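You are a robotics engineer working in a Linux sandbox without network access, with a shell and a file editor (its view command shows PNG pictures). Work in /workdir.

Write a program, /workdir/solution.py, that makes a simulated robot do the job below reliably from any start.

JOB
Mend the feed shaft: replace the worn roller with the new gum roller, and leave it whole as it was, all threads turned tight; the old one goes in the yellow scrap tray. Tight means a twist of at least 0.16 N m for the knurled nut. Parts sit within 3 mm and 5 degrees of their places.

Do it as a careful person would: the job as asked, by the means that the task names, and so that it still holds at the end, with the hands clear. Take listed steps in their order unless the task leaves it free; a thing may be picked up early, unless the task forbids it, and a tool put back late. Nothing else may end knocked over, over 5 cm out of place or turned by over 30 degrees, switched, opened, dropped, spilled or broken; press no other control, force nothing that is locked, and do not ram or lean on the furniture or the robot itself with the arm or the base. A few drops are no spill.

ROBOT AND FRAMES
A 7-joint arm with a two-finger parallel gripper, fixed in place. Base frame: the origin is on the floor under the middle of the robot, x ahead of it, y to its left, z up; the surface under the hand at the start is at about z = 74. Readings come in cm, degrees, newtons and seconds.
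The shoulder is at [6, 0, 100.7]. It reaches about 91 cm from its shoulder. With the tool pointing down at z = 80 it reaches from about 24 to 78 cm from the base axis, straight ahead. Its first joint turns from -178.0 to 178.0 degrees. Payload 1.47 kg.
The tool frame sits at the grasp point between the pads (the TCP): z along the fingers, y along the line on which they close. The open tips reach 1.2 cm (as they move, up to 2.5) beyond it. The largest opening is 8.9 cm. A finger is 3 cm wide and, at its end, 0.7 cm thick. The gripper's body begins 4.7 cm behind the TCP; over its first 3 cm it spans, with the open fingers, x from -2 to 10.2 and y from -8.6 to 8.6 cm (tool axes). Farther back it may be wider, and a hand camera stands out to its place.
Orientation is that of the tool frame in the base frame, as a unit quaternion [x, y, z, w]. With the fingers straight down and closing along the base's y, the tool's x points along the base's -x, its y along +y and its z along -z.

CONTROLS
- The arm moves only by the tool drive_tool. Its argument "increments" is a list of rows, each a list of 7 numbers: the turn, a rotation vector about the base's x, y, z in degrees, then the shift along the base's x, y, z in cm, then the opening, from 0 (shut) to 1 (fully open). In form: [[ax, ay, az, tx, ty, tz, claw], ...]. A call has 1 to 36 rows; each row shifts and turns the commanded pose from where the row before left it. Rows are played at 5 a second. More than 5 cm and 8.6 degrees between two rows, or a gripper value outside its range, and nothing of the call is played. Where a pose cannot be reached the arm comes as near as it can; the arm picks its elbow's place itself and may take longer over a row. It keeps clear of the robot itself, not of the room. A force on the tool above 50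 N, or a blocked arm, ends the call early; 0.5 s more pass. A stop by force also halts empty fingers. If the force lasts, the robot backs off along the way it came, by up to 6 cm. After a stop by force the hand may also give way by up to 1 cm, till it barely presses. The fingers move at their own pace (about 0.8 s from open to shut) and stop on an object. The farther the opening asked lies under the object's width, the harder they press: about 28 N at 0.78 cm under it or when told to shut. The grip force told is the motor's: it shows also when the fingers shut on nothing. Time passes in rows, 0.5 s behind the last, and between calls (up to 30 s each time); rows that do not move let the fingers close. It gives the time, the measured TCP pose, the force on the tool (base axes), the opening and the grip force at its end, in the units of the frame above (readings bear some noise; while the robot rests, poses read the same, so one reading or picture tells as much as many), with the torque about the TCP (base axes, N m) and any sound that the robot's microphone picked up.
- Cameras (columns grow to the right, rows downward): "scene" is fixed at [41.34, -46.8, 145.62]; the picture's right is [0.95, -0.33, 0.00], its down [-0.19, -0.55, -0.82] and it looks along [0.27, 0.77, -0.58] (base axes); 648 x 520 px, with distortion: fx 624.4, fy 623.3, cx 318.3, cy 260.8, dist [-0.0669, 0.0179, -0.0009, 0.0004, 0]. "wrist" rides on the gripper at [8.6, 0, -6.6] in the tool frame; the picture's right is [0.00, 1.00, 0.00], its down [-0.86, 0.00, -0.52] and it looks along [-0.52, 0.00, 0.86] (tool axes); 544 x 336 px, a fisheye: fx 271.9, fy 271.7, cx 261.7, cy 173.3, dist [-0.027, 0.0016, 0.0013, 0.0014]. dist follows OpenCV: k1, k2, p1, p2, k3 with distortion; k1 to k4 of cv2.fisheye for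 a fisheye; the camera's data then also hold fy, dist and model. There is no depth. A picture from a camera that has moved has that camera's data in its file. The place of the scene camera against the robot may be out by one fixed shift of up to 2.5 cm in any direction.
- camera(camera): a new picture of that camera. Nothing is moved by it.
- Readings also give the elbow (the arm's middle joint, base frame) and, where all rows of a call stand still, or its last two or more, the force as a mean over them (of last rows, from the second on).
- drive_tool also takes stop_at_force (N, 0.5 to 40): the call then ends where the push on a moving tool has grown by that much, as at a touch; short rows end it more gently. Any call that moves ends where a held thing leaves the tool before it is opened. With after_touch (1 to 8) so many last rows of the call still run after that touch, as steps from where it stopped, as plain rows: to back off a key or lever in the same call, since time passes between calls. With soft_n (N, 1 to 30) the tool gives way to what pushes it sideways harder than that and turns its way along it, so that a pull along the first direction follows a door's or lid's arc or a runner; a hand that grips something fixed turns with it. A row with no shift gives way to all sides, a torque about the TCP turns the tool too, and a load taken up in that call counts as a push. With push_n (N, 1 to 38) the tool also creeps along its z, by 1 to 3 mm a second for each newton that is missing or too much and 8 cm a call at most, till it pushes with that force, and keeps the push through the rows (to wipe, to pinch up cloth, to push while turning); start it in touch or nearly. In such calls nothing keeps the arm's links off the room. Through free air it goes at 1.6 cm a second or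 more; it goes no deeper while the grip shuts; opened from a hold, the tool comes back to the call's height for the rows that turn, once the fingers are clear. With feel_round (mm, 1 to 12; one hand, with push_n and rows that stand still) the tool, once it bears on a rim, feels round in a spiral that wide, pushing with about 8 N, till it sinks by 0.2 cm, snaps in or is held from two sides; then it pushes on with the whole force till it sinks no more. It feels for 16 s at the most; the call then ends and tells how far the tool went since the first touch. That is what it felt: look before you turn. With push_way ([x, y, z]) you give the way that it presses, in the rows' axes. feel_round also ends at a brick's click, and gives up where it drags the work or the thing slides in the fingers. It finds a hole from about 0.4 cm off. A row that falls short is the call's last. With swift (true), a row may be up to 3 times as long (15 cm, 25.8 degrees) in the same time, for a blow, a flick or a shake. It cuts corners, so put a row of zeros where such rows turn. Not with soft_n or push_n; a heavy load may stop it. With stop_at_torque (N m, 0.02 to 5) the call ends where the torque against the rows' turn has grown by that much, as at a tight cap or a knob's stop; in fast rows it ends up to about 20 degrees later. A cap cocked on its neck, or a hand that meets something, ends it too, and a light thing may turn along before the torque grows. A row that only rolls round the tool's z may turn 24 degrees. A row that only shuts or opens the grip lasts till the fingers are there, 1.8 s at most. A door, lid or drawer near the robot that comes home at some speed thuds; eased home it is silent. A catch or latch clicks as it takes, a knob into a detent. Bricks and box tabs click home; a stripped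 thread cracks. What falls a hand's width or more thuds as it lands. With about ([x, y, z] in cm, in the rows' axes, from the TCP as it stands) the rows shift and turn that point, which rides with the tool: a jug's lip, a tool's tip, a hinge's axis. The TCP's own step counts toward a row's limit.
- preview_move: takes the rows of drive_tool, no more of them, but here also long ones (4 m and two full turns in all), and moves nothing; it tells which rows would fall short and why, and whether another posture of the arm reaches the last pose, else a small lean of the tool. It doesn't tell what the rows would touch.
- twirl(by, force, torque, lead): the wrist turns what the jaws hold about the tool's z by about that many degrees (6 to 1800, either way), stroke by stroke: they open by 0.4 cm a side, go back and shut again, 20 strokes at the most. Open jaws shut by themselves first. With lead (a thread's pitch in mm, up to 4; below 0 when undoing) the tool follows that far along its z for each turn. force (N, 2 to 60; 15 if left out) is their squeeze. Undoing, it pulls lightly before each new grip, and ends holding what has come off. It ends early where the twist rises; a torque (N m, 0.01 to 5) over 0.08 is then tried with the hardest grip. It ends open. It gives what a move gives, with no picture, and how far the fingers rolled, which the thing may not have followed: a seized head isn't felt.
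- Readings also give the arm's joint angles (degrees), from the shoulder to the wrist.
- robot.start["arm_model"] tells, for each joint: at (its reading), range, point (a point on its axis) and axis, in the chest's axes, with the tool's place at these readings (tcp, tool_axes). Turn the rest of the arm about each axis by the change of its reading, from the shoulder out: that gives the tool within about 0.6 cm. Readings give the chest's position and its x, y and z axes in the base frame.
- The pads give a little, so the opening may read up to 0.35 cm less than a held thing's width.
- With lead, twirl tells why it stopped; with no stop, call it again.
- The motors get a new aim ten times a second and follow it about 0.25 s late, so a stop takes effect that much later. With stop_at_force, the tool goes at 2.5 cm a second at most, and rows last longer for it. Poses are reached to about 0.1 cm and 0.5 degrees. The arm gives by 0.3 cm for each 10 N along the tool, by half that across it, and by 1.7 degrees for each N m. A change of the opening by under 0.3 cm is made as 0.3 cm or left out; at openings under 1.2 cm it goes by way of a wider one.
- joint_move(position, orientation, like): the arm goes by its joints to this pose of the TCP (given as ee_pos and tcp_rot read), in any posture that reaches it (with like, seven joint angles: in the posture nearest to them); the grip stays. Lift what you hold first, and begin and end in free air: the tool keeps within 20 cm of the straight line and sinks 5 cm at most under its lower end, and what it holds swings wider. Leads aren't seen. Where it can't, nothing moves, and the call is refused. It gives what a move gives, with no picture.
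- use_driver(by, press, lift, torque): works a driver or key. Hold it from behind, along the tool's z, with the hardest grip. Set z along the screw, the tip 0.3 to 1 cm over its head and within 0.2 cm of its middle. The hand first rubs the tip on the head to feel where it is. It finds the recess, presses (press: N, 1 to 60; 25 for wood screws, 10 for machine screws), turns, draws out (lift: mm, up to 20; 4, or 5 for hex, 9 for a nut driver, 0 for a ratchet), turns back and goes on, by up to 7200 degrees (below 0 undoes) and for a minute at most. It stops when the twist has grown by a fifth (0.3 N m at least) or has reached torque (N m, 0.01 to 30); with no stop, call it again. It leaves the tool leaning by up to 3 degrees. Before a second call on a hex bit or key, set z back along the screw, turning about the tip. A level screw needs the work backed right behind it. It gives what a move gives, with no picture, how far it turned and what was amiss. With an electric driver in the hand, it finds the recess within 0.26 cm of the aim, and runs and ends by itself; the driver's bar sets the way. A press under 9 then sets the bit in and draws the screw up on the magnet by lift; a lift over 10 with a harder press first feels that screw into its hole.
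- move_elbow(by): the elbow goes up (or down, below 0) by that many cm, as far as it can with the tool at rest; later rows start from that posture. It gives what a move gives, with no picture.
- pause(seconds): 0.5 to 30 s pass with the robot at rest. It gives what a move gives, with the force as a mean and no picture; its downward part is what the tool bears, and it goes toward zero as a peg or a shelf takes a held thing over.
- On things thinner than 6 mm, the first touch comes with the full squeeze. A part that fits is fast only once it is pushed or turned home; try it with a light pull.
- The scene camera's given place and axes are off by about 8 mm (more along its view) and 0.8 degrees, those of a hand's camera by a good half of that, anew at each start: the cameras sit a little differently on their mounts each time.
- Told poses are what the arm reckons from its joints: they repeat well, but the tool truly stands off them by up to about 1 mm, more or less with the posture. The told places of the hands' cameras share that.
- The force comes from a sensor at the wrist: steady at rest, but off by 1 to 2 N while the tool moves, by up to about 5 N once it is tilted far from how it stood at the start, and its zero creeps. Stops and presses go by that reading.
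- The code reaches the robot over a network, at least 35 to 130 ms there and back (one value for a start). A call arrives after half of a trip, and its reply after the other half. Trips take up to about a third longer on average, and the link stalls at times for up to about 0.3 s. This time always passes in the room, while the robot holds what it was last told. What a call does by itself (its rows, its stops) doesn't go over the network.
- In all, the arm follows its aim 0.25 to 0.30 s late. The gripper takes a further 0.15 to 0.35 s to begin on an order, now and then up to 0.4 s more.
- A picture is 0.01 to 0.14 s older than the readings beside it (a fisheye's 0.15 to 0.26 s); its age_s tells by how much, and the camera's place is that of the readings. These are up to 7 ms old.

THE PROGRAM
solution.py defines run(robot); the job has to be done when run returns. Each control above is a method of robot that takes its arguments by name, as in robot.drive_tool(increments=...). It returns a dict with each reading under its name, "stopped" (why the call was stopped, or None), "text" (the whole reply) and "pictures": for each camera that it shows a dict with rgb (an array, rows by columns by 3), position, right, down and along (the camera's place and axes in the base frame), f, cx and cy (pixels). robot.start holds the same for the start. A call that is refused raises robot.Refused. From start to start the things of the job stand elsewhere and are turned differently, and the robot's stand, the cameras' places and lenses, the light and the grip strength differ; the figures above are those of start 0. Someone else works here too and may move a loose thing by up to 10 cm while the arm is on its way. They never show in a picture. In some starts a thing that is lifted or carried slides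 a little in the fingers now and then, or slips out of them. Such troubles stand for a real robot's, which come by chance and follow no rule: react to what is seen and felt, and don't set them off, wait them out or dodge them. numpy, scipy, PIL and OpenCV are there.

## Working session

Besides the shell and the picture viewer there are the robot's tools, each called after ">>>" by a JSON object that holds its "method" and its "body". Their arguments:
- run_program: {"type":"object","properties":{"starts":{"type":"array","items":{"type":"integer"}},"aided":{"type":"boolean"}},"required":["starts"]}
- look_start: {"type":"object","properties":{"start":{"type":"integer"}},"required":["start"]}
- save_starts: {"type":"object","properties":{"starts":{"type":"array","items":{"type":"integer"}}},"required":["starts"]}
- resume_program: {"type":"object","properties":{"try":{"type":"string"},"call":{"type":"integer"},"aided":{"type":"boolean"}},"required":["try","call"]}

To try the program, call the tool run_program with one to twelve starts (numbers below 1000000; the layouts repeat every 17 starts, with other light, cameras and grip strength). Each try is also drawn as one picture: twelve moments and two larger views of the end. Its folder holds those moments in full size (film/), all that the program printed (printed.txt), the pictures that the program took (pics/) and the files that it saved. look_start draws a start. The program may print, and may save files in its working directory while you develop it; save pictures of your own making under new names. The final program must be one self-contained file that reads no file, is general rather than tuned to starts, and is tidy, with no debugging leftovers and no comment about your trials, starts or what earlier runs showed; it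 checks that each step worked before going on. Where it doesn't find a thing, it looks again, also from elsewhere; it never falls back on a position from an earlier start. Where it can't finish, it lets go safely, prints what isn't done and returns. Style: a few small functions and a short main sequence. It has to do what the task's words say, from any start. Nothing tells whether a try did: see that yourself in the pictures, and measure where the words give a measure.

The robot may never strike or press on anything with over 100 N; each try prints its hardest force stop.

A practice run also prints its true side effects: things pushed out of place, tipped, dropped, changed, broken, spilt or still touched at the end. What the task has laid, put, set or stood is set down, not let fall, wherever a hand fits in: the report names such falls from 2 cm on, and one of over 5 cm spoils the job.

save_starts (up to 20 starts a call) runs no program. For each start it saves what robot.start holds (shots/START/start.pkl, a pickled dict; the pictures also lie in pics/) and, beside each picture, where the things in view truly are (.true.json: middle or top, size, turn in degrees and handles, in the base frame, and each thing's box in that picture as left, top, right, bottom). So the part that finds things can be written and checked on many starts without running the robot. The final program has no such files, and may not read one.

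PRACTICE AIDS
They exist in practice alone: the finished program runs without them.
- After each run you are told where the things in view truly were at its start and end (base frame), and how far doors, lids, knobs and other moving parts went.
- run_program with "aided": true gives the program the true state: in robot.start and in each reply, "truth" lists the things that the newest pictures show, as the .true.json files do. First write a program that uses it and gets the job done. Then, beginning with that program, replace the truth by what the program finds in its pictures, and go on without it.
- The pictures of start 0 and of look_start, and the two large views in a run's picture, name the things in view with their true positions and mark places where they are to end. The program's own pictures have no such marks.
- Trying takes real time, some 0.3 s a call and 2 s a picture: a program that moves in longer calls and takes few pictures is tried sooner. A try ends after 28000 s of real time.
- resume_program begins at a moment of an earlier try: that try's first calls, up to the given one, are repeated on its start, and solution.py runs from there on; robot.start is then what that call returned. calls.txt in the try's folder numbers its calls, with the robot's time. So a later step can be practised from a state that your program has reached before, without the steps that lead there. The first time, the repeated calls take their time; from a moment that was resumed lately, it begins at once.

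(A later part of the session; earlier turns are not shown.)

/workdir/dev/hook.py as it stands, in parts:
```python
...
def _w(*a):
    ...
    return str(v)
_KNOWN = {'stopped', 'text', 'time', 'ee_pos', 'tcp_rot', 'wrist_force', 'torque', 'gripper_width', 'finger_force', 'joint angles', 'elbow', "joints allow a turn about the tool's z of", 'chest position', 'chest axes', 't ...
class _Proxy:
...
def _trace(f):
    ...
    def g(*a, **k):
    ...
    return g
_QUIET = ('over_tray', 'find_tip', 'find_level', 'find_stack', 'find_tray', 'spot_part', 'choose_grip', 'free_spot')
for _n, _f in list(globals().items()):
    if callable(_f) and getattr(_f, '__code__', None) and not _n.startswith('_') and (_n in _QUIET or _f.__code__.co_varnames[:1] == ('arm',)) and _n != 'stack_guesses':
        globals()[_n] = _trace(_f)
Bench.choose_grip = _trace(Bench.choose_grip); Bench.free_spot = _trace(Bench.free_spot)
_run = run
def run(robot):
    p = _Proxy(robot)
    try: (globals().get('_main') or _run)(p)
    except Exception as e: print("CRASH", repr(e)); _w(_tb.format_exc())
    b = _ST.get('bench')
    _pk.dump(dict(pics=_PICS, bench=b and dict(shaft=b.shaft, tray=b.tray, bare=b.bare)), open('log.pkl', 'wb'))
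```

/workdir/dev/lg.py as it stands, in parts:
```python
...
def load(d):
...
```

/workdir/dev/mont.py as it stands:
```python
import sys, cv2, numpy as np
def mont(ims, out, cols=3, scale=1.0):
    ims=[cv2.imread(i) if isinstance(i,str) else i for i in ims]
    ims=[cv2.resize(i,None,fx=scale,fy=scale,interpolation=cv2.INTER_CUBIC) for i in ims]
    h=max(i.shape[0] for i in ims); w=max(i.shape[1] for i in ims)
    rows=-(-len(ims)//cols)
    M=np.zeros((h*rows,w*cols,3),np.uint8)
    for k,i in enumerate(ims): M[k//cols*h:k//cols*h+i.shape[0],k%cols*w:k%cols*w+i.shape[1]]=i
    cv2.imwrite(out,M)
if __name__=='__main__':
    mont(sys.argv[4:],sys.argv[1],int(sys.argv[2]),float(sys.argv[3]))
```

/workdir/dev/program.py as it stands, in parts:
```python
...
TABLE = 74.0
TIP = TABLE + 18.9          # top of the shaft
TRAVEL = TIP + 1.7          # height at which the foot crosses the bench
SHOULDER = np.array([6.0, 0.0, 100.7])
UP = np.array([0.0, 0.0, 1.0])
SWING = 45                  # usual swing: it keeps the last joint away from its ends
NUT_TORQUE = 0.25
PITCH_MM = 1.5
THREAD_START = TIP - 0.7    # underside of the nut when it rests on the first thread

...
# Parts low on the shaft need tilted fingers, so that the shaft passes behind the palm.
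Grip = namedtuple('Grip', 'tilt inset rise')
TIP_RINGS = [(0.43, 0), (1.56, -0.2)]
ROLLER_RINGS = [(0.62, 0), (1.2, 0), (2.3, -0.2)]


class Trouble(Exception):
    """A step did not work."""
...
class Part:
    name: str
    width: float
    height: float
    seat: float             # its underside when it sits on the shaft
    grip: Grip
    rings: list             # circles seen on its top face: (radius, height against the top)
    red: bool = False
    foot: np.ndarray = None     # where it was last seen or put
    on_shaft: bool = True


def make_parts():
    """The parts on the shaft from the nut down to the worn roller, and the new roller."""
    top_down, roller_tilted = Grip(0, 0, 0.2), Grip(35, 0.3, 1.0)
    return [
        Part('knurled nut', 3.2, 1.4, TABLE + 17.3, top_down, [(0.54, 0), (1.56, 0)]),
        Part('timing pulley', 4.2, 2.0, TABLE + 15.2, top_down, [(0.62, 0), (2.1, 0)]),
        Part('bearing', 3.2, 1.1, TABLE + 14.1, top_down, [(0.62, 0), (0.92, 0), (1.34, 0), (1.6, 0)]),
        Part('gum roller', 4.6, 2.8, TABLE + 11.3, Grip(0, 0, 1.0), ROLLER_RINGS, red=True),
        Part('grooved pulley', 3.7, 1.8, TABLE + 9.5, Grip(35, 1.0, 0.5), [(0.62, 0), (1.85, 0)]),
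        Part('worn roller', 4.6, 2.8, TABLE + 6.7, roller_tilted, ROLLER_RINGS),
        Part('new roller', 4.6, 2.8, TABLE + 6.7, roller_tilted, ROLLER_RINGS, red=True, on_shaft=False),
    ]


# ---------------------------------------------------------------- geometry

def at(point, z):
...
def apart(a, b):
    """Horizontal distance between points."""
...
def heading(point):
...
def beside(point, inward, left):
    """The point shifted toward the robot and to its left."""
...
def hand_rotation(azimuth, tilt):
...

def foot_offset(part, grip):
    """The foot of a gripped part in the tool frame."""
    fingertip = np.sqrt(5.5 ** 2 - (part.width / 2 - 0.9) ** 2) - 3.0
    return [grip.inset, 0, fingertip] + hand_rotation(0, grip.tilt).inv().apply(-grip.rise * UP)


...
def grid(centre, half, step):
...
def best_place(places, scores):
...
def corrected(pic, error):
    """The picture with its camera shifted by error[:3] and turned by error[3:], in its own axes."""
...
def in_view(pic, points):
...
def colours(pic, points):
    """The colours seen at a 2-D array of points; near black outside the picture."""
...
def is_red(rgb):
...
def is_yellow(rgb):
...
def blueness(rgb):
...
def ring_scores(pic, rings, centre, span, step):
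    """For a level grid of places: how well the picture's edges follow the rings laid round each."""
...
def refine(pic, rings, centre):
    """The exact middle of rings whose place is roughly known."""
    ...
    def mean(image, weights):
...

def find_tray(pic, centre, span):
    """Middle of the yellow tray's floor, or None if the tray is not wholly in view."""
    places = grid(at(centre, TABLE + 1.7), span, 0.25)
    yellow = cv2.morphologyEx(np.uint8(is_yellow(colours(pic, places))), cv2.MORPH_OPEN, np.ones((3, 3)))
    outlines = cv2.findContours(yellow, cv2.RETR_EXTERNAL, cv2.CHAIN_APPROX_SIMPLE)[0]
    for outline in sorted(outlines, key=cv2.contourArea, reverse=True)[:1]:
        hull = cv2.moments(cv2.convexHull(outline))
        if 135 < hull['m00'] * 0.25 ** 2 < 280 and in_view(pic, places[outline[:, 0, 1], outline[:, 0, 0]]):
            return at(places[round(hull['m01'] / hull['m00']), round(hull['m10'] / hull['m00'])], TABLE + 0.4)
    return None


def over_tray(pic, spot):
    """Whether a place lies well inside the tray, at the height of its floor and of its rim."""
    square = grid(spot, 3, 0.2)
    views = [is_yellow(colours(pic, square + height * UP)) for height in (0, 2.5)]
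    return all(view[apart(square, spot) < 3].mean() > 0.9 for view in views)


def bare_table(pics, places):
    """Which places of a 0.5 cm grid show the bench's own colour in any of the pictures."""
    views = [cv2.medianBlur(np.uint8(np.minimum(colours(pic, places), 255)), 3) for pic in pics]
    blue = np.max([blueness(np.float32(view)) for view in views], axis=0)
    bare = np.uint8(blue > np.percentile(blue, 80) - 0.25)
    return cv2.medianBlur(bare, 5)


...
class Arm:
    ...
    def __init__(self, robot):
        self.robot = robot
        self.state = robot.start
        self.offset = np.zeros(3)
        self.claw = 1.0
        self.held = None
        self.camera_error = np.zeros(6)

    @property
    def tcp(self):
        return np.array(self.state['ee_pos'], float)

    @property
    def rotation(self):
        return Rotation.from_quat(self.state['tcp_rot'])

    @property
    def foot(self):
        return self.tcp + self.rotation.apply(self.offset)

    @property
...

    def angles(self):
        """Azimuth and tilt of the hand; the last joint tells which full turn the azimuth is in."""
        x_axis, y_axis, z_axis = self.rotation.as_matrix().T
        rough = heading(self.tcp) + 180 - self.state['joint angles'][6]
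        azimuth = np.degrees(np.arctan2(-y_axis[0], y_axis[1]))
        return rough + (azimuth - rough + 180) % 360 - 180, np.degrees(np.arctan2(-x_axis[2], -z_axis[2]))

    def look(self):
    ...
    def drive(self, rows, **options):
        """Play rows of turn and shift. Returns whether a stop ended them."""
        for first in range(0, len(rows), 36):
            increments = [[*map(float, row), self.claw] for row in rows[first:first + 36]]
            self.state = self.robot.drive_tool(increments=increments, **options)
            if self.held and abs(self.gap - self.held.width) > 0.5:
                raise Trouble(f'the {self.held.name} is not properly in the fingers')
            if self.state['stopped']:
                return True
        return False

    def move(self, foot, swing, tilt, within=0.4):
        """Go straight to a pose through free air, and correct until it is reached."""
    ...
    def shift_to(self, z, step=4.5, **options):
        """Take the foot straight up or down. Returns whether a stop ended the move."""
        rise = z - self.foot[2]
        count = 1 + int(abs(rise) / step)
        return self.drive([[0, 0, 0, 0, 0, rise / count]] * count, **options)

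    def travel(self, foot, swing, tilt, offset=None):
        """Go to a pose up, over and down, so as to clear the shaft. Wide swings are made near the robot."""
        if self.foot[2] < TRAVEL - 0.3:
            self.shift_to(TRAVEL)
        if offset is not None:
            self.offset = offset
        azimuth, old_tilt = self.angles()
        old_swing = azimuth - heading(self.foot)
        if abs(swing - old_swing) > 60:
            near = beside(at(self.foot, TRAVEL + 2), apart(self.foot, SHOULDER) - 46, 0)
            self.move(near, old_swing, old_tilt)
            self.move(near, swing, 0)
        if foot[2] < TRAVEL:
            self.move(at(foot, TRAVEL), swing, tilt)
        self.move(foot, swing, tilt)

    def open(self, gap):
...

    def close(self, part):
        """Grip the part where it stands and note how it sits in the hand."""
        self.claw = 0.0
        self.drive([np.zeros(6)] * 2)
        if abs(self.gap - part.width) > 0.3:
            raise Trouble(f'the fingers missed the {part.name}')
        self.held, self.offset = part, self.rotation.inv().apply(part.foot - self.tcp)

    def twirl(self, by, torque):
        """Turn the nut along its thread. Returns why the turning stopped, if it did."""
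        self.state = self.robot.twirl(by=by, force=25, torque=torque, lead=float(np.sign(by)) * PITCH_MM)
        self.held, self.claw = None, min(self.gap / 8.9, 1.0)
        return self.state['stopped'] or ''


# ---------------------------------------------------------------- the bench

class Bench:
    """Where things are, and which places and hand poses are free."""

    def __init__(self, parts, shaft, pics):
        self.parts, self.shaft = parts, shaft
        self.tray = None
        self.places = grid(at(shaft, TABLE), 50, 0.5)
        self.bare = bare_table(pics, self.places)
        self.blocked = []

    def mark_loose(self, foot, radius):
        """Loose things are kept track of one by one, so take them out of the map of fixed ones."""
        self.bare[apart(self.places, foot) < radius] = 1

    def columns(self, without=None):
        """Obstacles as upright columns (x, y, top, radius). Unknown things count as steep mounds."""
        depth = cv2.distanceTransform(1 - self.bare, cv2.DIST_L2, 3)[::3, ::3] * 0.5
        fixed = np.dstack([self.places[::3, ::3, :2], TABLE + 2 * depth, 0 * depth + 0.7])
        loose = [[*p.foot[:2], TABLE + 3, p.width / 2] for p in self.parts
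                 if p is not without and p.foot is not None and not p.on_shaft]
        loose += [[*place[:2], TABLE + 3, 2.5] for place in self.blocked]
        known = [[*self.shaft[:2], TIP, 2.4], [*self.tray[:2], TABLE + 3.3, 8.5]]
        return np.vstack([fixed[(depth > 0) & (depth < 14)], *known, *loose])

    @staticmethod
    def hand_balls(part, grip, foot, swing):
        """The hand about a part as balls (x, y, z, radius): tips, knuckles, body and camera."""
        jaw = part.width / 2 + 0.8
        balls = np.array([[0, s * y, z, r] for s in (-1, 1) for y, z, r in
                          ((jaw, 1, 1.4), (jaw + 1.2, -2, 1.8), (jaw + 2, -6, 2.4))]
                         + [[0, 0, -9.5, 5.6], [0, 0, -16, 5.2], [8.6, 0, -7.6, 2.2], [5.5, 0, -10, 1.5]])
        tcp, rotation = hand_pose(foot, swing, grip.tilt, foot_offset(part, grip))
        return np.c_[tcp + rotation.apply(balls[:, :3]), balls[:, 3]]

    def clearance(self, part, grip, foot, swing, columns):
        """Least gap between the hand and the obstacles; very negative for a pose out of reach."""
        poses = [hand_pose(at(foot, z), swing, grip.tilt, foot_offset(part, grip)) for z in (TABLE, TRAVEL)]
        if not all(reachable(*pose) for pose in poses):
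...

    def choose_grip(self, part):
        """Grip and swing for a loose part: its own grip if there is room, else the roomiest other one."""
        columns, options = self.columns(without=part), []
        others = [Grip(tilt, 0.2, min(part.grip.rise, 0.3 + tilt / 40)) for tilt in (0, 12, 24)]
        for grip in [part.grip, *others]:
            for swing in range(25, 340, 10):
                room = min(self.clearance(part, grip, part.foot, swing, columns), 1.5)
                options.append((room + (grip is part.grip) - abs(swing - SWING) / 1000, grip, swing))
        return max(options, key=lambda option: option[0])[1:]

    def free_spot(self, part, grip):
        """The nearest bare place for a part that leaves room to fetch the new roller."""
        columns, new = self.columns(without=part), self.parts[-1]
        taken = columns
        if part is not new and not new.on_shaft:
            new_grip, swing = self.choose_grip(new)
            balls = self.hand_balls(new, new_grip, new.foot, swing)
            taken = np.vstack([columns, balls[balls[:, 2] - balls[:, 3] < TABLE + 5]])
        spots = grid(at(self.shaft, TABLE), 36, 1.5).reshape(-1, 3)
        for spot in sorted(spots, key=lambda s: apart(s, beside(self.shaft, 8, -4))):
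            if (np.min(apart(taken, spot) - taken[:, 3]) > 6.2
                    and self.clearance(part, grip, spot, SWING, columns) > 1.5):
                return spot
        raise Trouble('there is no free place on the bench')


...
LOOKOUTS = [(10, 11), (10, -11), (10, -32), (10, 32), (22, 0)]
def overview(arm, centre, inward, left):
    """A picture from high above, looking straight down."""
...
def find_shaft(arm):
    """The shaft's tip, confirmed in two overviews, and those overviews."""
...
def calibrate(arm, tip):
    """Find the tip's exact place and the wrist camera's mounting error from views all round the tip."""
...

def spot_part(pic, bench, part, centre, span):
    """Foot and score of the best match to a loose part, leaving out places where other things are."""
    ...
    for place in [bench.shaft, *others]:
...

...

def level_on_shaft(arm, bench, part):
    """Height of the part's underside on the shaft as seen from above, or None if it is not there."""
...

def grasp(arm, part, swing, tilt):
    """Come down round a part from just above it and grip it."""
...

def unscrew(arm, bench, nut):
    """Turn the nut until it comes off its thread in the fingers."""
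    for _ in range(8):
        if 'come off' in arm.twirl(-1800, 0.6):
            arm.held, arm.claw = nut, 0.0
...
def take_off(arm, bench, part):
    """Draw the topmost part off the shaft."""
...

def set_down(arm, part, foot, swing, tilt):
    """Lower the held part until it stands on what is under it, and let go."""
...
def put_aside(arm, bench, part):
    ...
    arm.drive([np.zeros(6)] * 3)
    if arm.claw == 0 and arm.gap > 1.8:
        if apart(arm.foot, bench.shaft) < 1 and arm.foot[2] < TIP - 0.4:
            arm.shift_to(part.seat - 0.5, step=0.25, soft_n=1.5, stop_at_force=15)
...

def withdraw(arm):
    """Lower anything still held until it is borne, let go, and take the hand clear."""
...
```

```bash
cd /workdir && grep -ho "'[a-z ]*\(sound\|heard\)[^}]*}" runs/012*/log.txt | sort | uniq -c | head -5; cp dev/program.py dev/program_012.py && python3 - <<'EOF'
p='/workdir/dev/program.py'; s=open(p).read()
def rep(a,b):
    global s
    assert s.count(a)==1,(s.count(a),a)
    s=s.replace(a,b)
def between(a,b,new):
    global s
    assert s.count(a)==1,(s.count(a),a)
    i=s.index(a); j=s.index(b,i) if b else len(s)
    s=s[:i]+new+s[j:]

rep("TIP = TABLE + 18.9 ","PLATE = TABLE + 1.0         # top of the plate under the shaft\nTIP = TABLE + 18.9 ")
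rep("THREAD_START = TIP - 0.7 ","THREAD_START = TIP - 0.8 ")
rep("""Grip = namedtuple('Grip', 'tilt inset rise')
""","""Grip = namedtuple('Grip', 'tilt inset rise')
TOP_DOWN = Grip(0, 0, 0.2)
Patch = namedtuple('Patch', 'middle length breadth azimuth outline')
""")
rep("    foot: np.ndarray = None     # where it was last seen or put\n","    foot: np.ndarray = None     # where it was last seen or put; None in the hand or when lost\n")
rep("    top_down, roller_tilted = Grip(0, 0, 0.2), Grip(35, 0.3, 1.0)\n","    roller_tilted = Grip(35, 0.3, 1.0)\n")
s=s.replace(" top_down, "," TOP_DOWN, ")
rep('''def foot_offset(part, grip):''','''def spare_grip(tilt):
    """A grip that only has to shift a part about on the bench."""
    return Grip(tilt, tilt / 45, 0.6)


def foot_offset(part, grip):''')

between("def find_tray(pic","def over_tray",'''def largest_patch(mask, places):
    """The rectangle round the largest patch of a mask over a grid of places, or None."""
    mask = cv2.morphologyEx(np.uint8(mask), cv2.MORPH_OPEN, np.ones((3, 3)))
    outlines = cv2.findContours(mask, cv2.RETR_EXTERNAL, cv2.CHAIN_APPROX_SIMPLE)[0]
    if not outlines:
        return None
    columns, rows = max(outlines, key=cv2.contourArea)[:, 0].T
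    outline = places[rows, columns]
    middle, sides, angle = cv2.minAreaRect(np.float32(outline[:, :2]).copy())
    return Patch(at(middle, TABLE), max(sides), min(sides), angle + 90 * (sides[1] > sides[0]), outline)


def find_tray(pic, centre):
    """The yellow tray, or None if it is not wholly in view."""
    places = grid(at(centre, TABLE + 1.7), 50, 0.25)
    tray = largest_patch(is_yellow(colours(pic, places)), places)
    if tray and 13.5 < tray.length < 20 and 9.5 < tray.breadth < 16 and in_view(pic, tray.outline):
        return tray
    return None


''')
between("def bare_table(pics","# -----------",'''def bare_places(pics, places):
    """Which places of a grid show the colour of the bench or of the tray in any of the pictures."""
    views = [np.float32(cv2.medianBlur(np.uint8(np.minimum(colours(pic, places), 255)), 3)) for pic in pics]
    blue = np.max([blueness(view) for view in views], axis=0)
    bare = (blue > np.percentile(blue, 80) - 0.25) | np.any([is_yellow(view) for view in views], axis=0)
    return cv2.medianBlur(np.uint8(bare), 5)


''')
rep('''    def angles(self):''','''    @property
    def gripping(self):
        return self.claw == 0 and self.gap > 1.8

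    def angles(self):''')
rep('''            near = beside(at(self.foot, TRAVEL + 2), apart(self.foot, SHOULDER) - 46, 0)
            self.move(near, old_swing, old_tilt)
''','''            near = beside(at(self.foot, TRAVEL + 2), apart(self.foot, SHOULDER) - 54, 0)
            self.move(near, old_swing, 0)
''')
rep('''        azimuth, old_tilt = self.angles()
        old_swing = azimuth - heading(self.foot)
''','''        old_swing = self.angles()[0] - heading(self.foot)
''')
rep('''        """Play rows of turn and shift. Returns whether a stop ended them."""''','''        """Play rows of turn and shift. Returns why they were stopped, if they were."""''')
rep('''            if self.state['stopped']:
                return True
        return False
''','''            if self.state['stopped']:
                return self.state['stopped']
        return ''
''')
rep('"""Take the foot straight up or down. Returns whether a stop ended the move."""','"""Take the foot straight up or down. Returns why it was stopped, if it was."""')
between("    def close(self, part):","# -----------",'''    def close(self, part):
        """Grip the part where it stands and note how it sits in the hand."""
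        self.claw = 0.0
        self.drive([np.zeros(6)] * 2)
        if abs(self.gap - part.width) > 0.3:
            raise Trouble(f'the fingers missed the {part.name}')
        self.offset = self.rotation.inv().apply(part.foot - self.tcp) * [1, 0, 1]
        self.held, part.foot = part, None

    def twirl(self, nut, by, torque):
        """Turn the nut along its thread. Returns why the turning stopped, if it did."""
        self.state = self.robot.twirl(by=by, force=25, torque=torque, lead=float(np.sign(by)) * PITCH_MM)
        self.held, self.claw = None, min(self.gap / 8.9, 1.0)
        if self.gap < nut.width - 0.3:
            raise Trouble('the nut is not between the fingers')
        return self.state['stopped'] or ''


''')
between("class Bench:","    @staticmethod",'''class Bench:
    """Where things are, and which places and hand poses are free."""

    def __init__(self, parts, shaft, pics):
        self.parts, self.shaft = parts, shaft
        self.tray = None
        self.places = grid(at(shaft, TABLE), 50, 0.5)
        self.bare = bare_places(pics, self.places)
        self.top = cv2.morphologyEx(self.bare, cv2.MORPH_CLOSE, cv2.getStructuringElement(cv2.MORPH_ELLIPSE, (29, 29)))
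        self.blocked = []

    def lookup(self, chart, places):
        """The values of one of the bench's charts at the places of another grid."""
        rows, columns, _ = np.moveaxis(np.float32(places - self.places[0, 0]) / 0.5, -1, 0)
        return cv2.remap(chart, columns.copy(), rows.copy(), cv2.INTER_NEAREST) > 0

    def loose(self, without):
        return [p for p in self.parts if p is not without and p.foot is not None and not p.on_shaft]

    def columns(self, without):
        """Obstacles as upright columns (x, y, top, radius). Unknown things count as steep mounds."""
        depth = cv2.distanceTransform(1 - self.bare, cv2.DIST_L2, 3)[::3, ::3] * 0.5
        mounds = np.dstack([self.places[::3, ::3, :2], TABLE + 2 * depth, 0 * depth + 0.7])
        rim = [[x, y, 3.4] for x in range(-7, 8) for y in range(-5, 6) if abs(x) == 7 or abs(y) == 5]
        walls = self.tray.middle + Rotation.from_euler('z', self.tray.azimuth, degrees=True).apply(rim)
        return np.vstack([mounds[(depth > 0) & (depth < 14)], [*self.shaft, 2.4], *[[*wall, 0.6] for wall in walls],
                          *[[*at(p.foot, TABLE + 3), p.width / 2] for p in self.loose(without)],
                          *[[*at(place, TABLE + 3), 2.5] for place in self.blocked]])

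''')
between("    def choose_grip(self, part):","    def free_spot",'''    def best_grip(self, part, grips, merit):
        """The grip and swing for a loose part with the highest merit(room, grip, swing)."""
        columns = self.columns(without=part)
        options = [(self.clearance(part, grip, part.foot, swing, columns), grip, swing)
                   for grip in grips for swing in range(25, 340, 10)]
        room, grip, swing = max(options, key=lambda option: merit(*option))
        if room < -50:
            raise Trouble(f'the {part.name} is out of reach')
        return grip, swing

    def choose_grip(self, part):
        """For a part that lies flat: its own grip if there is room, else the roomiest other one."""
        return self.best_grip(part, [part.grip, *map(spare_grip, (0, 12, 24, 35))], lambda room, grip, swing:
                              min(room, 1.5) + (grip is part.grip) - abs(swing - SWING) / 1000)

    def choose_grip_across(self, part, azimuth):
        """For a part on edge: a grip that closes along the given azimuth."""
        return self.best_grip(part, [spare_grip(-20), spare_grip(35)], lambda room, grip, swing:
                              5 * min(room, 0.5) - abs((heading(part.foot) + swing - azimuth) % 180 - 90) / 10)

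''')
rep("        if part is not new and not new.on_shaft:\n","        if new in self.loose(without=part):\n")

between("def spot_part(pic","def level_on_shaft",'''def spot_part(pic, bench, part, centre, span, ruled_out=()):
    """Foot and score of the best match to a part lying flat at the centre's height, clear of known things."""
    places, scores = ring_scores(pic, part.rings, centre + part.height * UP, span, 0.1 if span < 15 else 0.15)
    scores *= bench.lookup(bench.top, places) if centre[2] < PLATE else apart(places, bench.shaft) < 7
    for place in [bench.shaft, *[other.foot for other in bench.loose(without=part)]]:
        scores[apart(places, place) < 3] = 0
    for place in ruled_out:
        scores[apart(places, place) < 1.5] = 0
    for _ in range(8):
        top, score = best_place(places, scores)
        square = grid(top, part.width / 2, 0.2)
        face = colours(pic, square)[abs(apart(square, top) - 0.38 * part.width) < 0.2]
        if (is_red(face).mean() > 0.5) == part.red:
            return at(top, centre[2]), score
        scores[apart(places, top) < 1.5] = 0
    return centre, 0


def spot_stray(pics, bench, part, centre, span):
    """The largest patch that hides bare bench in all the pictures and is no known thing, or None."""
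    places = grid(at(centre, TABLE + 1.5), span, 0.2)
    hidden = bench.lookup(bench.bare, places) & (bare_places(pics, places) == 0)
    for other in bench.loose(without=part):
        hidden &= apart(places, other.foot) > other.width / 2 + 1
    return largest_patch(hidden, places)


def overviews(arm, bench, taken=()):
    """Pictures from one lookout after another, beginning with those already taken."""
    yield from taken
    for lookout in LOOKOUTS[len(taken):]:
        yield overview(arm, bench.shaft, *lookout)


def search_part(pics, bench, part, ruled_out=()):
    """Where on the whole bench a part lies flat, or None."""
    best, best_score = None, 0.28
    for count, pic in enumerate(pics, 1):
        foot, score = spot_part(pic, bench, part, at(bench.shaft, TABLE), 45, ruled_out)
        if score > best_score:
            best, best_score = foot, score
        if best_score > 0.38 and count > 1:
            break
    return best


def search_tray(pics, bench):
    for pic in pics:
        tray = find_tray(pic, bench.shaft)
        if tray:
            return tray
    raise Trouble('the scrap tray was not found')


def survey(arm, parts):
    """Find the shaft, the tray, the new roller and the free part of the bench."""
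    tip, pics = find_shaft(arm)
    shaft = calibrate(arm, tip)
    pics = [corrected(pic, arm.camera_error) for pic in pics]
    bench, new = Bench(parts, shaft, pics), parts[-1]
    for part in parts[:-1]:
        part.foot = at(shaft, part.seat)
    bench.tray = search_tray(overviews(arm, bench, pics), bench)
    new.foot = search_part(overviews(arm, bench, pics), bench, new)
    if new.foot is None:
        raise Trouble('the new roller was not found')
    bench.bare[apart(bench.places, new.foot) < 3.8] = 1
    return bench


def sight(arm, bench, part):
    """Where a part is seen lying flat, on the bench or the plate, from close by; or None."""
    pic = arm.look()
    matches = [spot_part(pic, bench, part, at(part.foot, level), 12) for level in (TABLE, PLATE)]
    foot, score = max(matches, key=lambda match: match[1])
    return at(refine(pic, part.rings, foot + part.height * UP), foot[2]) if score > 0.35 else None


''')
between("def grasp(arm","def unscrew",'''def grasp(arm, part, swing, tilt, slack=0.0):
    """Come down round a part from just above it and grip it. Slack allows for a part that lies askew."""
    arm.open(part.width + 1.6 + slack)
    arm.move(at(part.foot, TRAVEL if part.on_shaft else TABLE + 4.5), swing, tilt, within=0.1)
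    if not arm.shift_to(part.foot[2], step=0.5, stop_at_force=6):
        arm.move(part.foot, swing, tilt, within=0.08)
    if arm.foot[2] > part.foot[2] + 0.6 + slack:
        raise Trouble(f'the hand met something on its way to the {part.name}')
    arm.close(part)


''')
rep("if 'come off' in arm.twirl(-1800, 0.6):","if 'come off' in arm.twirl(nut, -1800, 0.6):")
between("def set_down(arm","def withdraw",'''def set_down(arm, part, spot, tilt):
    """Lower the held part until it stands on what is under it, and let go."""
    arm.move(at(spot, TABLE + 5), SWING, tilt)
    if not arm.shift_to(TABLE - 2, step=0.25, stop_at_force=3) or arm.foot[2] > TABLE + 2:
        arm.shift_to(TABLE + 8)
        raise Trouble(f'the {part.name} did not come to rest where it should')
    part.foot = at(arm.foot, TABLE)
    arm.open(arm.gap + 1.0)
    arm.shift_to(TABLE + 8)


def park(arm, bench, part, grip=None):
    """Stand the held part on a free place of the bench, after a look that the place is still free."""
    grip = grip or part.grip
    for _ in range(5):
        spot = bench.free_spot(part, grip)
        arm.travel(at(spot, TABLE + 11.5 - grip.tilt / 10), SWING, grip.tilt)
        blue = blueness(colours(arm.look(), grid(spot, 2.6, 0.2)))
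        if np.mean(blue < np.percentile(blue, 90) - 0.35) < 0.1:
            return set_down(arm, part, spot, grip.tilt)
        bench.blocked.append(spot)
    raise Trouble(f'there is no place for the {part.name}')


def scrap(arm, bench, part):
    """Stand the held part in the middle of the tray, after a look that the tray is still there."""
    for _ in range(4):
        spot = bench.tray.middle + hand_rotation(heading(bench.tray.middle) + SWING, 0).apply([0.8, 0, 0])
        arm.travel(at(spot, TABLE + 7.5), SWING, part.grip.tilt)
        if over_tray(arm.look(), spot):
            return set_down(arm, part, spot, part.grip.tilt)
        bench.tray = search_tray(overviews(arm, bench), bench)
    raise Trouble('the tray was not seen standing still')


def lay_flat(arm, bench, part):
    """Find a fallen part that leans on the plate or stands on its rim, and put it down flat."""
    stray = spot_stray(list(overviews(arm, bench)), bench, part, bench.shaft, 40)
    stray = stray and spot_stray([overview(arm, stray.middle, 4, 0)], bench, part, stray.middle, 5)
    if not stray or stray.length < part.width / 2:
        raise Trouble(f'the {part.name} was not found')
    part.foot, on_rim = stray.middle, apart(stray.middle, bench.shaft) > 9
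    grip, swing = bench.choose_grip_across(part, stray.azimuth)
    arm.travel(at(part.foot, TABLE + 8), swing, grip.tilt, foot_offset(part, grip))
    grasp(arm, part, swing, grip.tilt, slack=0.8)
    arm.shift_to(TABLE + 6)
    park(arm, bench, part, spare_grip(15 - grip.tilt) if on_rim else grip)


def home_in(arm, bench, part):
    """Close in on a loose part until two looks agree on its place. Returns grip and swing for it."""
    ruled_out = []
    for _ in range(8):
        if part.foot is None:
            part.foot = search_part(overviews(arm, bench), bench, part, ruled_out)
        if part.foot is None:
            lay_flat(arm, bench, part)
            ruled_out = []
        grip, swing = bench.choose_grip(part)
        arm.travel(at(part.foot, TABLE + part.height + 10), swing, grip.tilt, foot_offset(part, grip))
        expected, part.foot = part.foot, sight(arm, bench, part)
        if part.foot is None:
            ruled_out.append(expected)
        elif apart(part.foot, expected) < 1.5:
            arm.move(part.foot + (part.height + 5) * UP, swing, grip.tilt)
            near = sight(arm, bench, part)
            if near is not None and apart(near, part.foot) < 0.5:
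                part.foot = (near + part.foot) / 2
                return grip, swing
    raise Trouble(f'the {part.name} was not seen lying still')


def fetch(arm, bench, part):
    """Get the part into the hand with its own grip, from the shaft or from the bench."""
    if part.on_shaft:
        return take_off(arm, bench, part)
    for _ in range(3):
        grip, swing = home_in(arm, bench, part)
        grasp(arm, part, swing, grip.tilt)
        arm.shift_to(TABLE + 6)
        if grip is part.grip:
            return
        park(arm, bench, part, grip)
    raise Trouble(f'there is no room to grip the {part.name}')


def find_bore(arm, bench, part):
    """Lower the held part onto the shaft's tip and feel round until it sinks over it."""
    ahead = hand_rotation(heading(bench.shaft) + SWING, 0).apply([-1, 0, 0])
    for shift in (0, 0.6, -0.6):
        arm.travel(at(bench.shaft + shift * ahead, TRAVEL), SWING, part.grip.tilt)
        felt = arm.drive([np.zeros(6)] * 2, push_n=8, push_way=[0, 0, -1], feel_round=6)
        if 'sank' in felt or arm.foot[2] < TIP - 2:
            return
    raise Trouble(f'the {part.name} does not go over the tip')


def leave_seated(arm, bench, part):
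    """Let go of a part on its seat, rise, and see that it has stayed there."""
    part.foot, part.on_shaft = at(bench.shaft, part.seat), True
    arm.open(part.width + 1.6)
    arm.shift_to(TRAVEL)
    level = level_on_shaft(arm, bench, part)
    if level is not None and level > part.seat + 0.5:
        raise Trouble(f'the {part.name} is not on its seat')


def thread_on(arm, bench, part):
    """Put the held part on the shaft and lead it down to its seat."""
    find_bore(arm, bench, part)
    for force in (10, 14, 18, 22, 22, 26, 26, 26):
        arm.shift_to(part.seat - 0.5, step=0.25, soft_n=1.5, stop_at_force=force)
        if arm.foot[2] < part.seat + 1.1:
            return leave_seated(arm, bench, part)
    raise Trouble(f'the {part.name} does not slide down to its seat')


def screw_on(arm, bench, nut):
    """Start the held nut on its thread, take it afresh, and turn it down until it is tight."""
    find_bore(arm, bench, nut)
    arm.open(nut.width + 0.8)
    arm.shift_to(THREAD_START + 0.2)
    tight = any('torque' in arm.twirl(nut, 1800, NUT_TORQUE) for _ in range(6))
    if not tight or arm.foot[2] > nut.seat + 0.65:
        raise Trouble('the nut is not tight on its seat')
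    leave_seated(arm, bench, nut)


def put_aside(arm, bench, part):
    """After trouble: put down whatever is held, and see whether the part is on the shaft."""
    arm.held = None
    arm.drive([np.zeros(6)] * 3)
    if arm.gripping:
        if apart(arm.foot, bench.shaft) > 1 or arm.foot[2] > TIP - 0.4:
            part.foot, part.on_shaft = None, False
            return park(arm, bench, part, spare_grip(round(arm.angles()[1])))
        arm.shift_to(part.seat - 0.5, step=0.25, soft_n=1.5, stop_at_force=15)
    arm.open(part.width + 1.6)
    if part.on_shaft or part.foot is None:
        arm.travel(at(bench.shaft, TRAVEL), SWING, 0, foot_offset(part, TOP_DOWN))
        level = level_on_shaft(arm, bench, part)
        part.on_shaft = level is not None
        part.foot = at(bench.shaft, level if level > part.seat + 0.5 else part.seat) if part.on_shaft else None


def bring(arm, bench, part, deliver):
    """Fetch a part and deliver it, starting over when that goes wrong."""
    for attempt in range(7):
        try:
            if attempt:
                put_aside(arm, bench, part)
                if deliver is thread_on and part.on_shaft and part.foot[2] == part.seat:
                    return
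            fetch(arm, bench, part)
            return deliver(arm, bench, part)
        except Trouble as trouble:
            print(f'Trouble: {trouble}.')
    raise Trouble(f'the {part.name} could not be handled')


''')
rep("    if arm.claw == 0 and arm.gap > 1.8:\n        arm.shift_to(TABLE - 1","    if arm.gripping:\n        arm.shift_to(TABLE - 1")
open(p,'w').write(s)

p='/workdir/dev/hook.py'; s=open(p).read()
rep("_QUIET = ('over_tray', ","_QUIET = ('spot_stray', 'choose_grip_across', 'over_tray', ")
rep("and _n != 'stack_guesses'","and _n not in ('stack_guesses', 'overviews')")
rep("Bench.choose_grip = _trace","Bench.choose_grip_across = _trace(Bench.choose_grip_across); Bench.choose_grip = _trace")
rep("tray=b.tray, bare=b.bare","tray=b.tray and tuple(b.tray), bare=b.bare, top=b.top")
rep("_KNOWN = {","_KNOWN = {'the tool went since the first touch', ")
open(p,'w').write(s)
EOF
python3 -m pyflakes dev/program.py 2>/dev/null; wc -l dev/program.py
cat > dev/t8.py <<'EOF'
import sys; sys.path.insert(0,'/workdir/dev')
from lg import *
import program as P, glob, os, time
ims=[]
for d in sorted(glob.glob('/workdir/runs/01[12]_start*')):
    L=load(os.path.basename(d)); S=L['bench']['shaft']; err=L['pics'][-1]['err']
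    pics=[P.corrected(e['pic'],err) for e in L['pics'][:2]]
    parts=P.make_parts(); b=P.Bench(parts,S,pics); b.tray=P.search_tray(pics,b); new=parts[-1]
    new.foot=P.search_part(pics,b,new); b.bare[P.apart(b.places,new.foot)<3.8]=1
    tr=L['pics'][0]['truth']; T=[t for t in tr if 'top' in t][0]; N=[t for t in tr if t['name']=='gum roller' and t['centre'][2]<77][0]
    t=time.time(); g=b.choose_grip(new); spots=[]
    for p in parts[:5]:
        p.foot=b.free_spot(p,p.grip); p.on_shaft=False; spots.append(round(float(P.apart(p.foot,P.SHOULDER))))
    print(d[-7:],'tray',(b.tray.middle-T['top'])[:2],'%.1f %.1f %+.0f'%(b.tray.length,b.tray.breadth,(b.tray.azimuth-T['yaw']+90)%180-90),'new',(new.foot-N['centre'])[:2],g[0].tilt,g[1],b.choose_grip(new)[1],spots,'%.1fs'%(time.time()-t))
    im=np.dstack([b.bare*200,b.top*120,b.top*120]).astype(np.uint8)
    for p in parts[:5]+[new]: cv2.circle(im,tuple(int(v) for v in ((p.foot-b.places[0,0])/0.5)[1::-1]),int(p.width),(0,0,255) if p is new else (0,255,255),-1)
    ims.append(im[::-1,::-1].copy())
mont(ims,'/workdir/pics/m1.png',6,1.0)
EOF
python3 dev/t8.py
```

```text
      1 'heard': 'thud'}
841 dev/program.py
_start1 tray [0.15 0.29] 16.8 12.3 +0 new [-0.28  0.07] 35 95 95 [45, 50, 45, 37, 42] 0.8s
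start12 tray [-0.22  0.44] 17.0 12.7 +0 new [0.1  0.02] 35 45 45 [56, 64, 49, 59, 61] 1.3s
start14 tray [0.17 0.69] 17.5 12.8 +0 new [0.09 0.19] 35 45 45 [45, 37, 43, 57, 59] 1.0s
_start3 tray [ 0.5 -0. ] 16.8 12.7 +0 new [ 0.03 -0.27] 35 45 45 [51, 60, 56, 43, 70] 0.8s
_start8 tray [0.32 0.29] 16.8 12.5 +0 new [ 0.02 -0.08] 35 45 45 [55, 55, 58, 47, 50] 0.5s
_start9 tray [ 0.64 -0.  ] 17.0 12.9 +0 new [ 0.05 -0.06] 35 45 45 [46, 57, 39, 52, 67] 0.8s
start17 tray [-0.07  0.42] 17.0 12.5 +0 new [-0.22  0.07] 35 35 35 [55, 63, 47, 57, 42] 0.9s
start18 tray [0.13 0.52] 16.8 12.2 +0 new [-0.3   0.14] 35 95 95 [45, 50, 45, 37, 42] 0.7s
start19 tray [0.11 0.45] 16.8 12.5 +0 new [-0.09  0.12] 35 45 45 [50, 50, 48, 42, 42] 0.8s
start21 tray [-0.15  0.58] 17.0 12.8 +0 new [-0.07  0.33] 35 45 45 [54, 51, 46, 49, 42] 0.9s
start22 tray [0.25 0.58] 17.0 12.3 +0 new [0.03 0.13] 35 45 45 [54, 51, 46, 63, 47] 1.2s
start23 tray [0.14 0.18] 16.8 12.7 +0 new [-0.27  0.17] 35 45 45 [51, 44, 52, 44, 67] 1.1s
start24 tray [0.35 0.35] 17.0 12.7 +0 new [-0.15  0.15] 35 315 315 [47, 46, 54, 46, 63] 0.9s
start27 tray [0.58 0.26] 16.7 12.2 +0 new [ 0.06 -0.27] 35 45 45 [49, 44, 47, 39, 41] 1.3s
start28 tray [0.03 0.72] 16.7 12.7 +0 new [0.1  0.24] 35 45 45 [54, 51, 55, 46, 46] 0.7s
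start30 tray [0.26 0.09] 16.8 12.7 +0 new [-0.15  0.02] 35 45 45 [46, 39, 48, 40, 61] 1.1s
start32 tray [0.37 0.38] 16.7 12.5 +0 new [ 0.12 -0.05] 35 45 45 [55, 63, 52, 46, 63] 1.3s
start33 tray [0.38 0.4 ] 18.5 12.5 +0 new [-0.12 -0.  ] 35 45 45 [49, 49, 44, 41, 42] 1.3s
```

View /workdir/pics/m1.png

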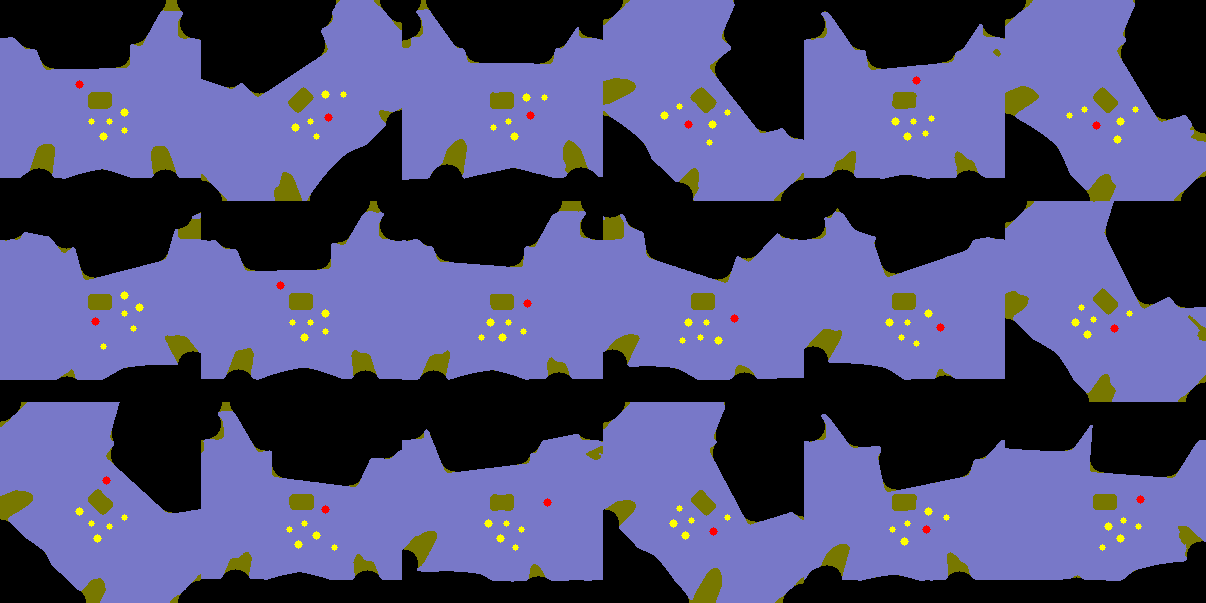

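```bash
cd /workdir && cat > dev/inject.py <<'EOF'

# ================= development only: leave parts in awkward poses =================
_real_find_bore = find_bore; _DONE = {}
def find_bore(arm, bench, part):
    if part.name in _DONE or len(_DONE) >= 6: return _real_find_bore(arm, bench, part)
    rng = np.random.default_rng(abs(int(bench.shaft[0] * 1000 + bench.shaft[1] * 77777)) + len(_DONE))
    kind = _DONE[part.name] = rng.choice(_KINDS)
    tilt = part.grip.tilt; along = Rotation.from_euler('z', bench.tray.azimuth, degrees=True)
    _w('INJECT', part.name, kind)
    arm.held = None
    if kind == 'none': arm.held = part; return _real_find_bore(arm, bench, part)
    if kind == 'tip':
        a = rng.uniform(0, 6.28); arm.travel(at(bench.shaft + rng.uniform(0.6, 5) * np.array([np.cos(a), np.sin(a), 0]), TRAVEL), SWING, tilt)
    elif kind == 'open':
        arm.travel(at(bench.free_spot(part, part.grip), TRAVEL), SWING, tilt - rng.uniform(0, 40))
    elif kind == 'rim':
        spot = bench.free_spot(part, part.grip); t = max(tilt - 90, -78); sw = rng.uniform(120, 240)
        arm.travel(at(spot, TABLE + 12), sw, tilt - 50); arm.move(at(spot, TABLE + 10), sw, t)
        arm.shift_to(TABLE + 1.5, step=0.3, stop_at_force=4)
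    elif kind == 'plate':
        local = [(4.4, 0), (6.8, 0), (0, 4.8), (6.3, 3.5)][rng.integers(4)]
        cands = [bench.shaft + along.apply([sx * local[0], sy * local[1], 0]) for sx in (-1, 1) for sy in (-1, 1)]
        cands.sort(key=lambda c: apart(c, SHOULDER)); part.foot = at(cands[rng.integers(2)], PLATE)
        g, sw = bench.best_grip(part, [spare_grip(35)], lambda room, g, s: room); spot = part.foot; part.foot = None
        arm.travel(at(spot, TABLE + 8), sw, 35); arm.shift_to(PLATE + 0.8, step=0.3, stop_at_force=4)
    elif kind == 'tray':
        w = bench.parts[5].foot; d = along.apply([1, 0, 0]); d *= -np.sign(d @ (w - bench.tray.middle))
        arm.travel(at(bench.tray.middle + 4.3 * d, TABLE + 5), SWING, tilt)
    arm.open(part.width + 1.5); arm.shift_to(TRAVEL); arm.robot.pause(seconds=2); arm.look()
    raise Trouble(f'INJECTED {kind} {part.name}')
_KINDS = ['tip', 'open', 'rim', 'rim', 'plate', 'plate', 'tray', 'none', 'none']
EOF
cat dev/program.py dev/hook.py dev/inject.py > solution.py && python3 -c "import ast;ast.parse(open('solution.py').read())"
```

```text
(no output)
```

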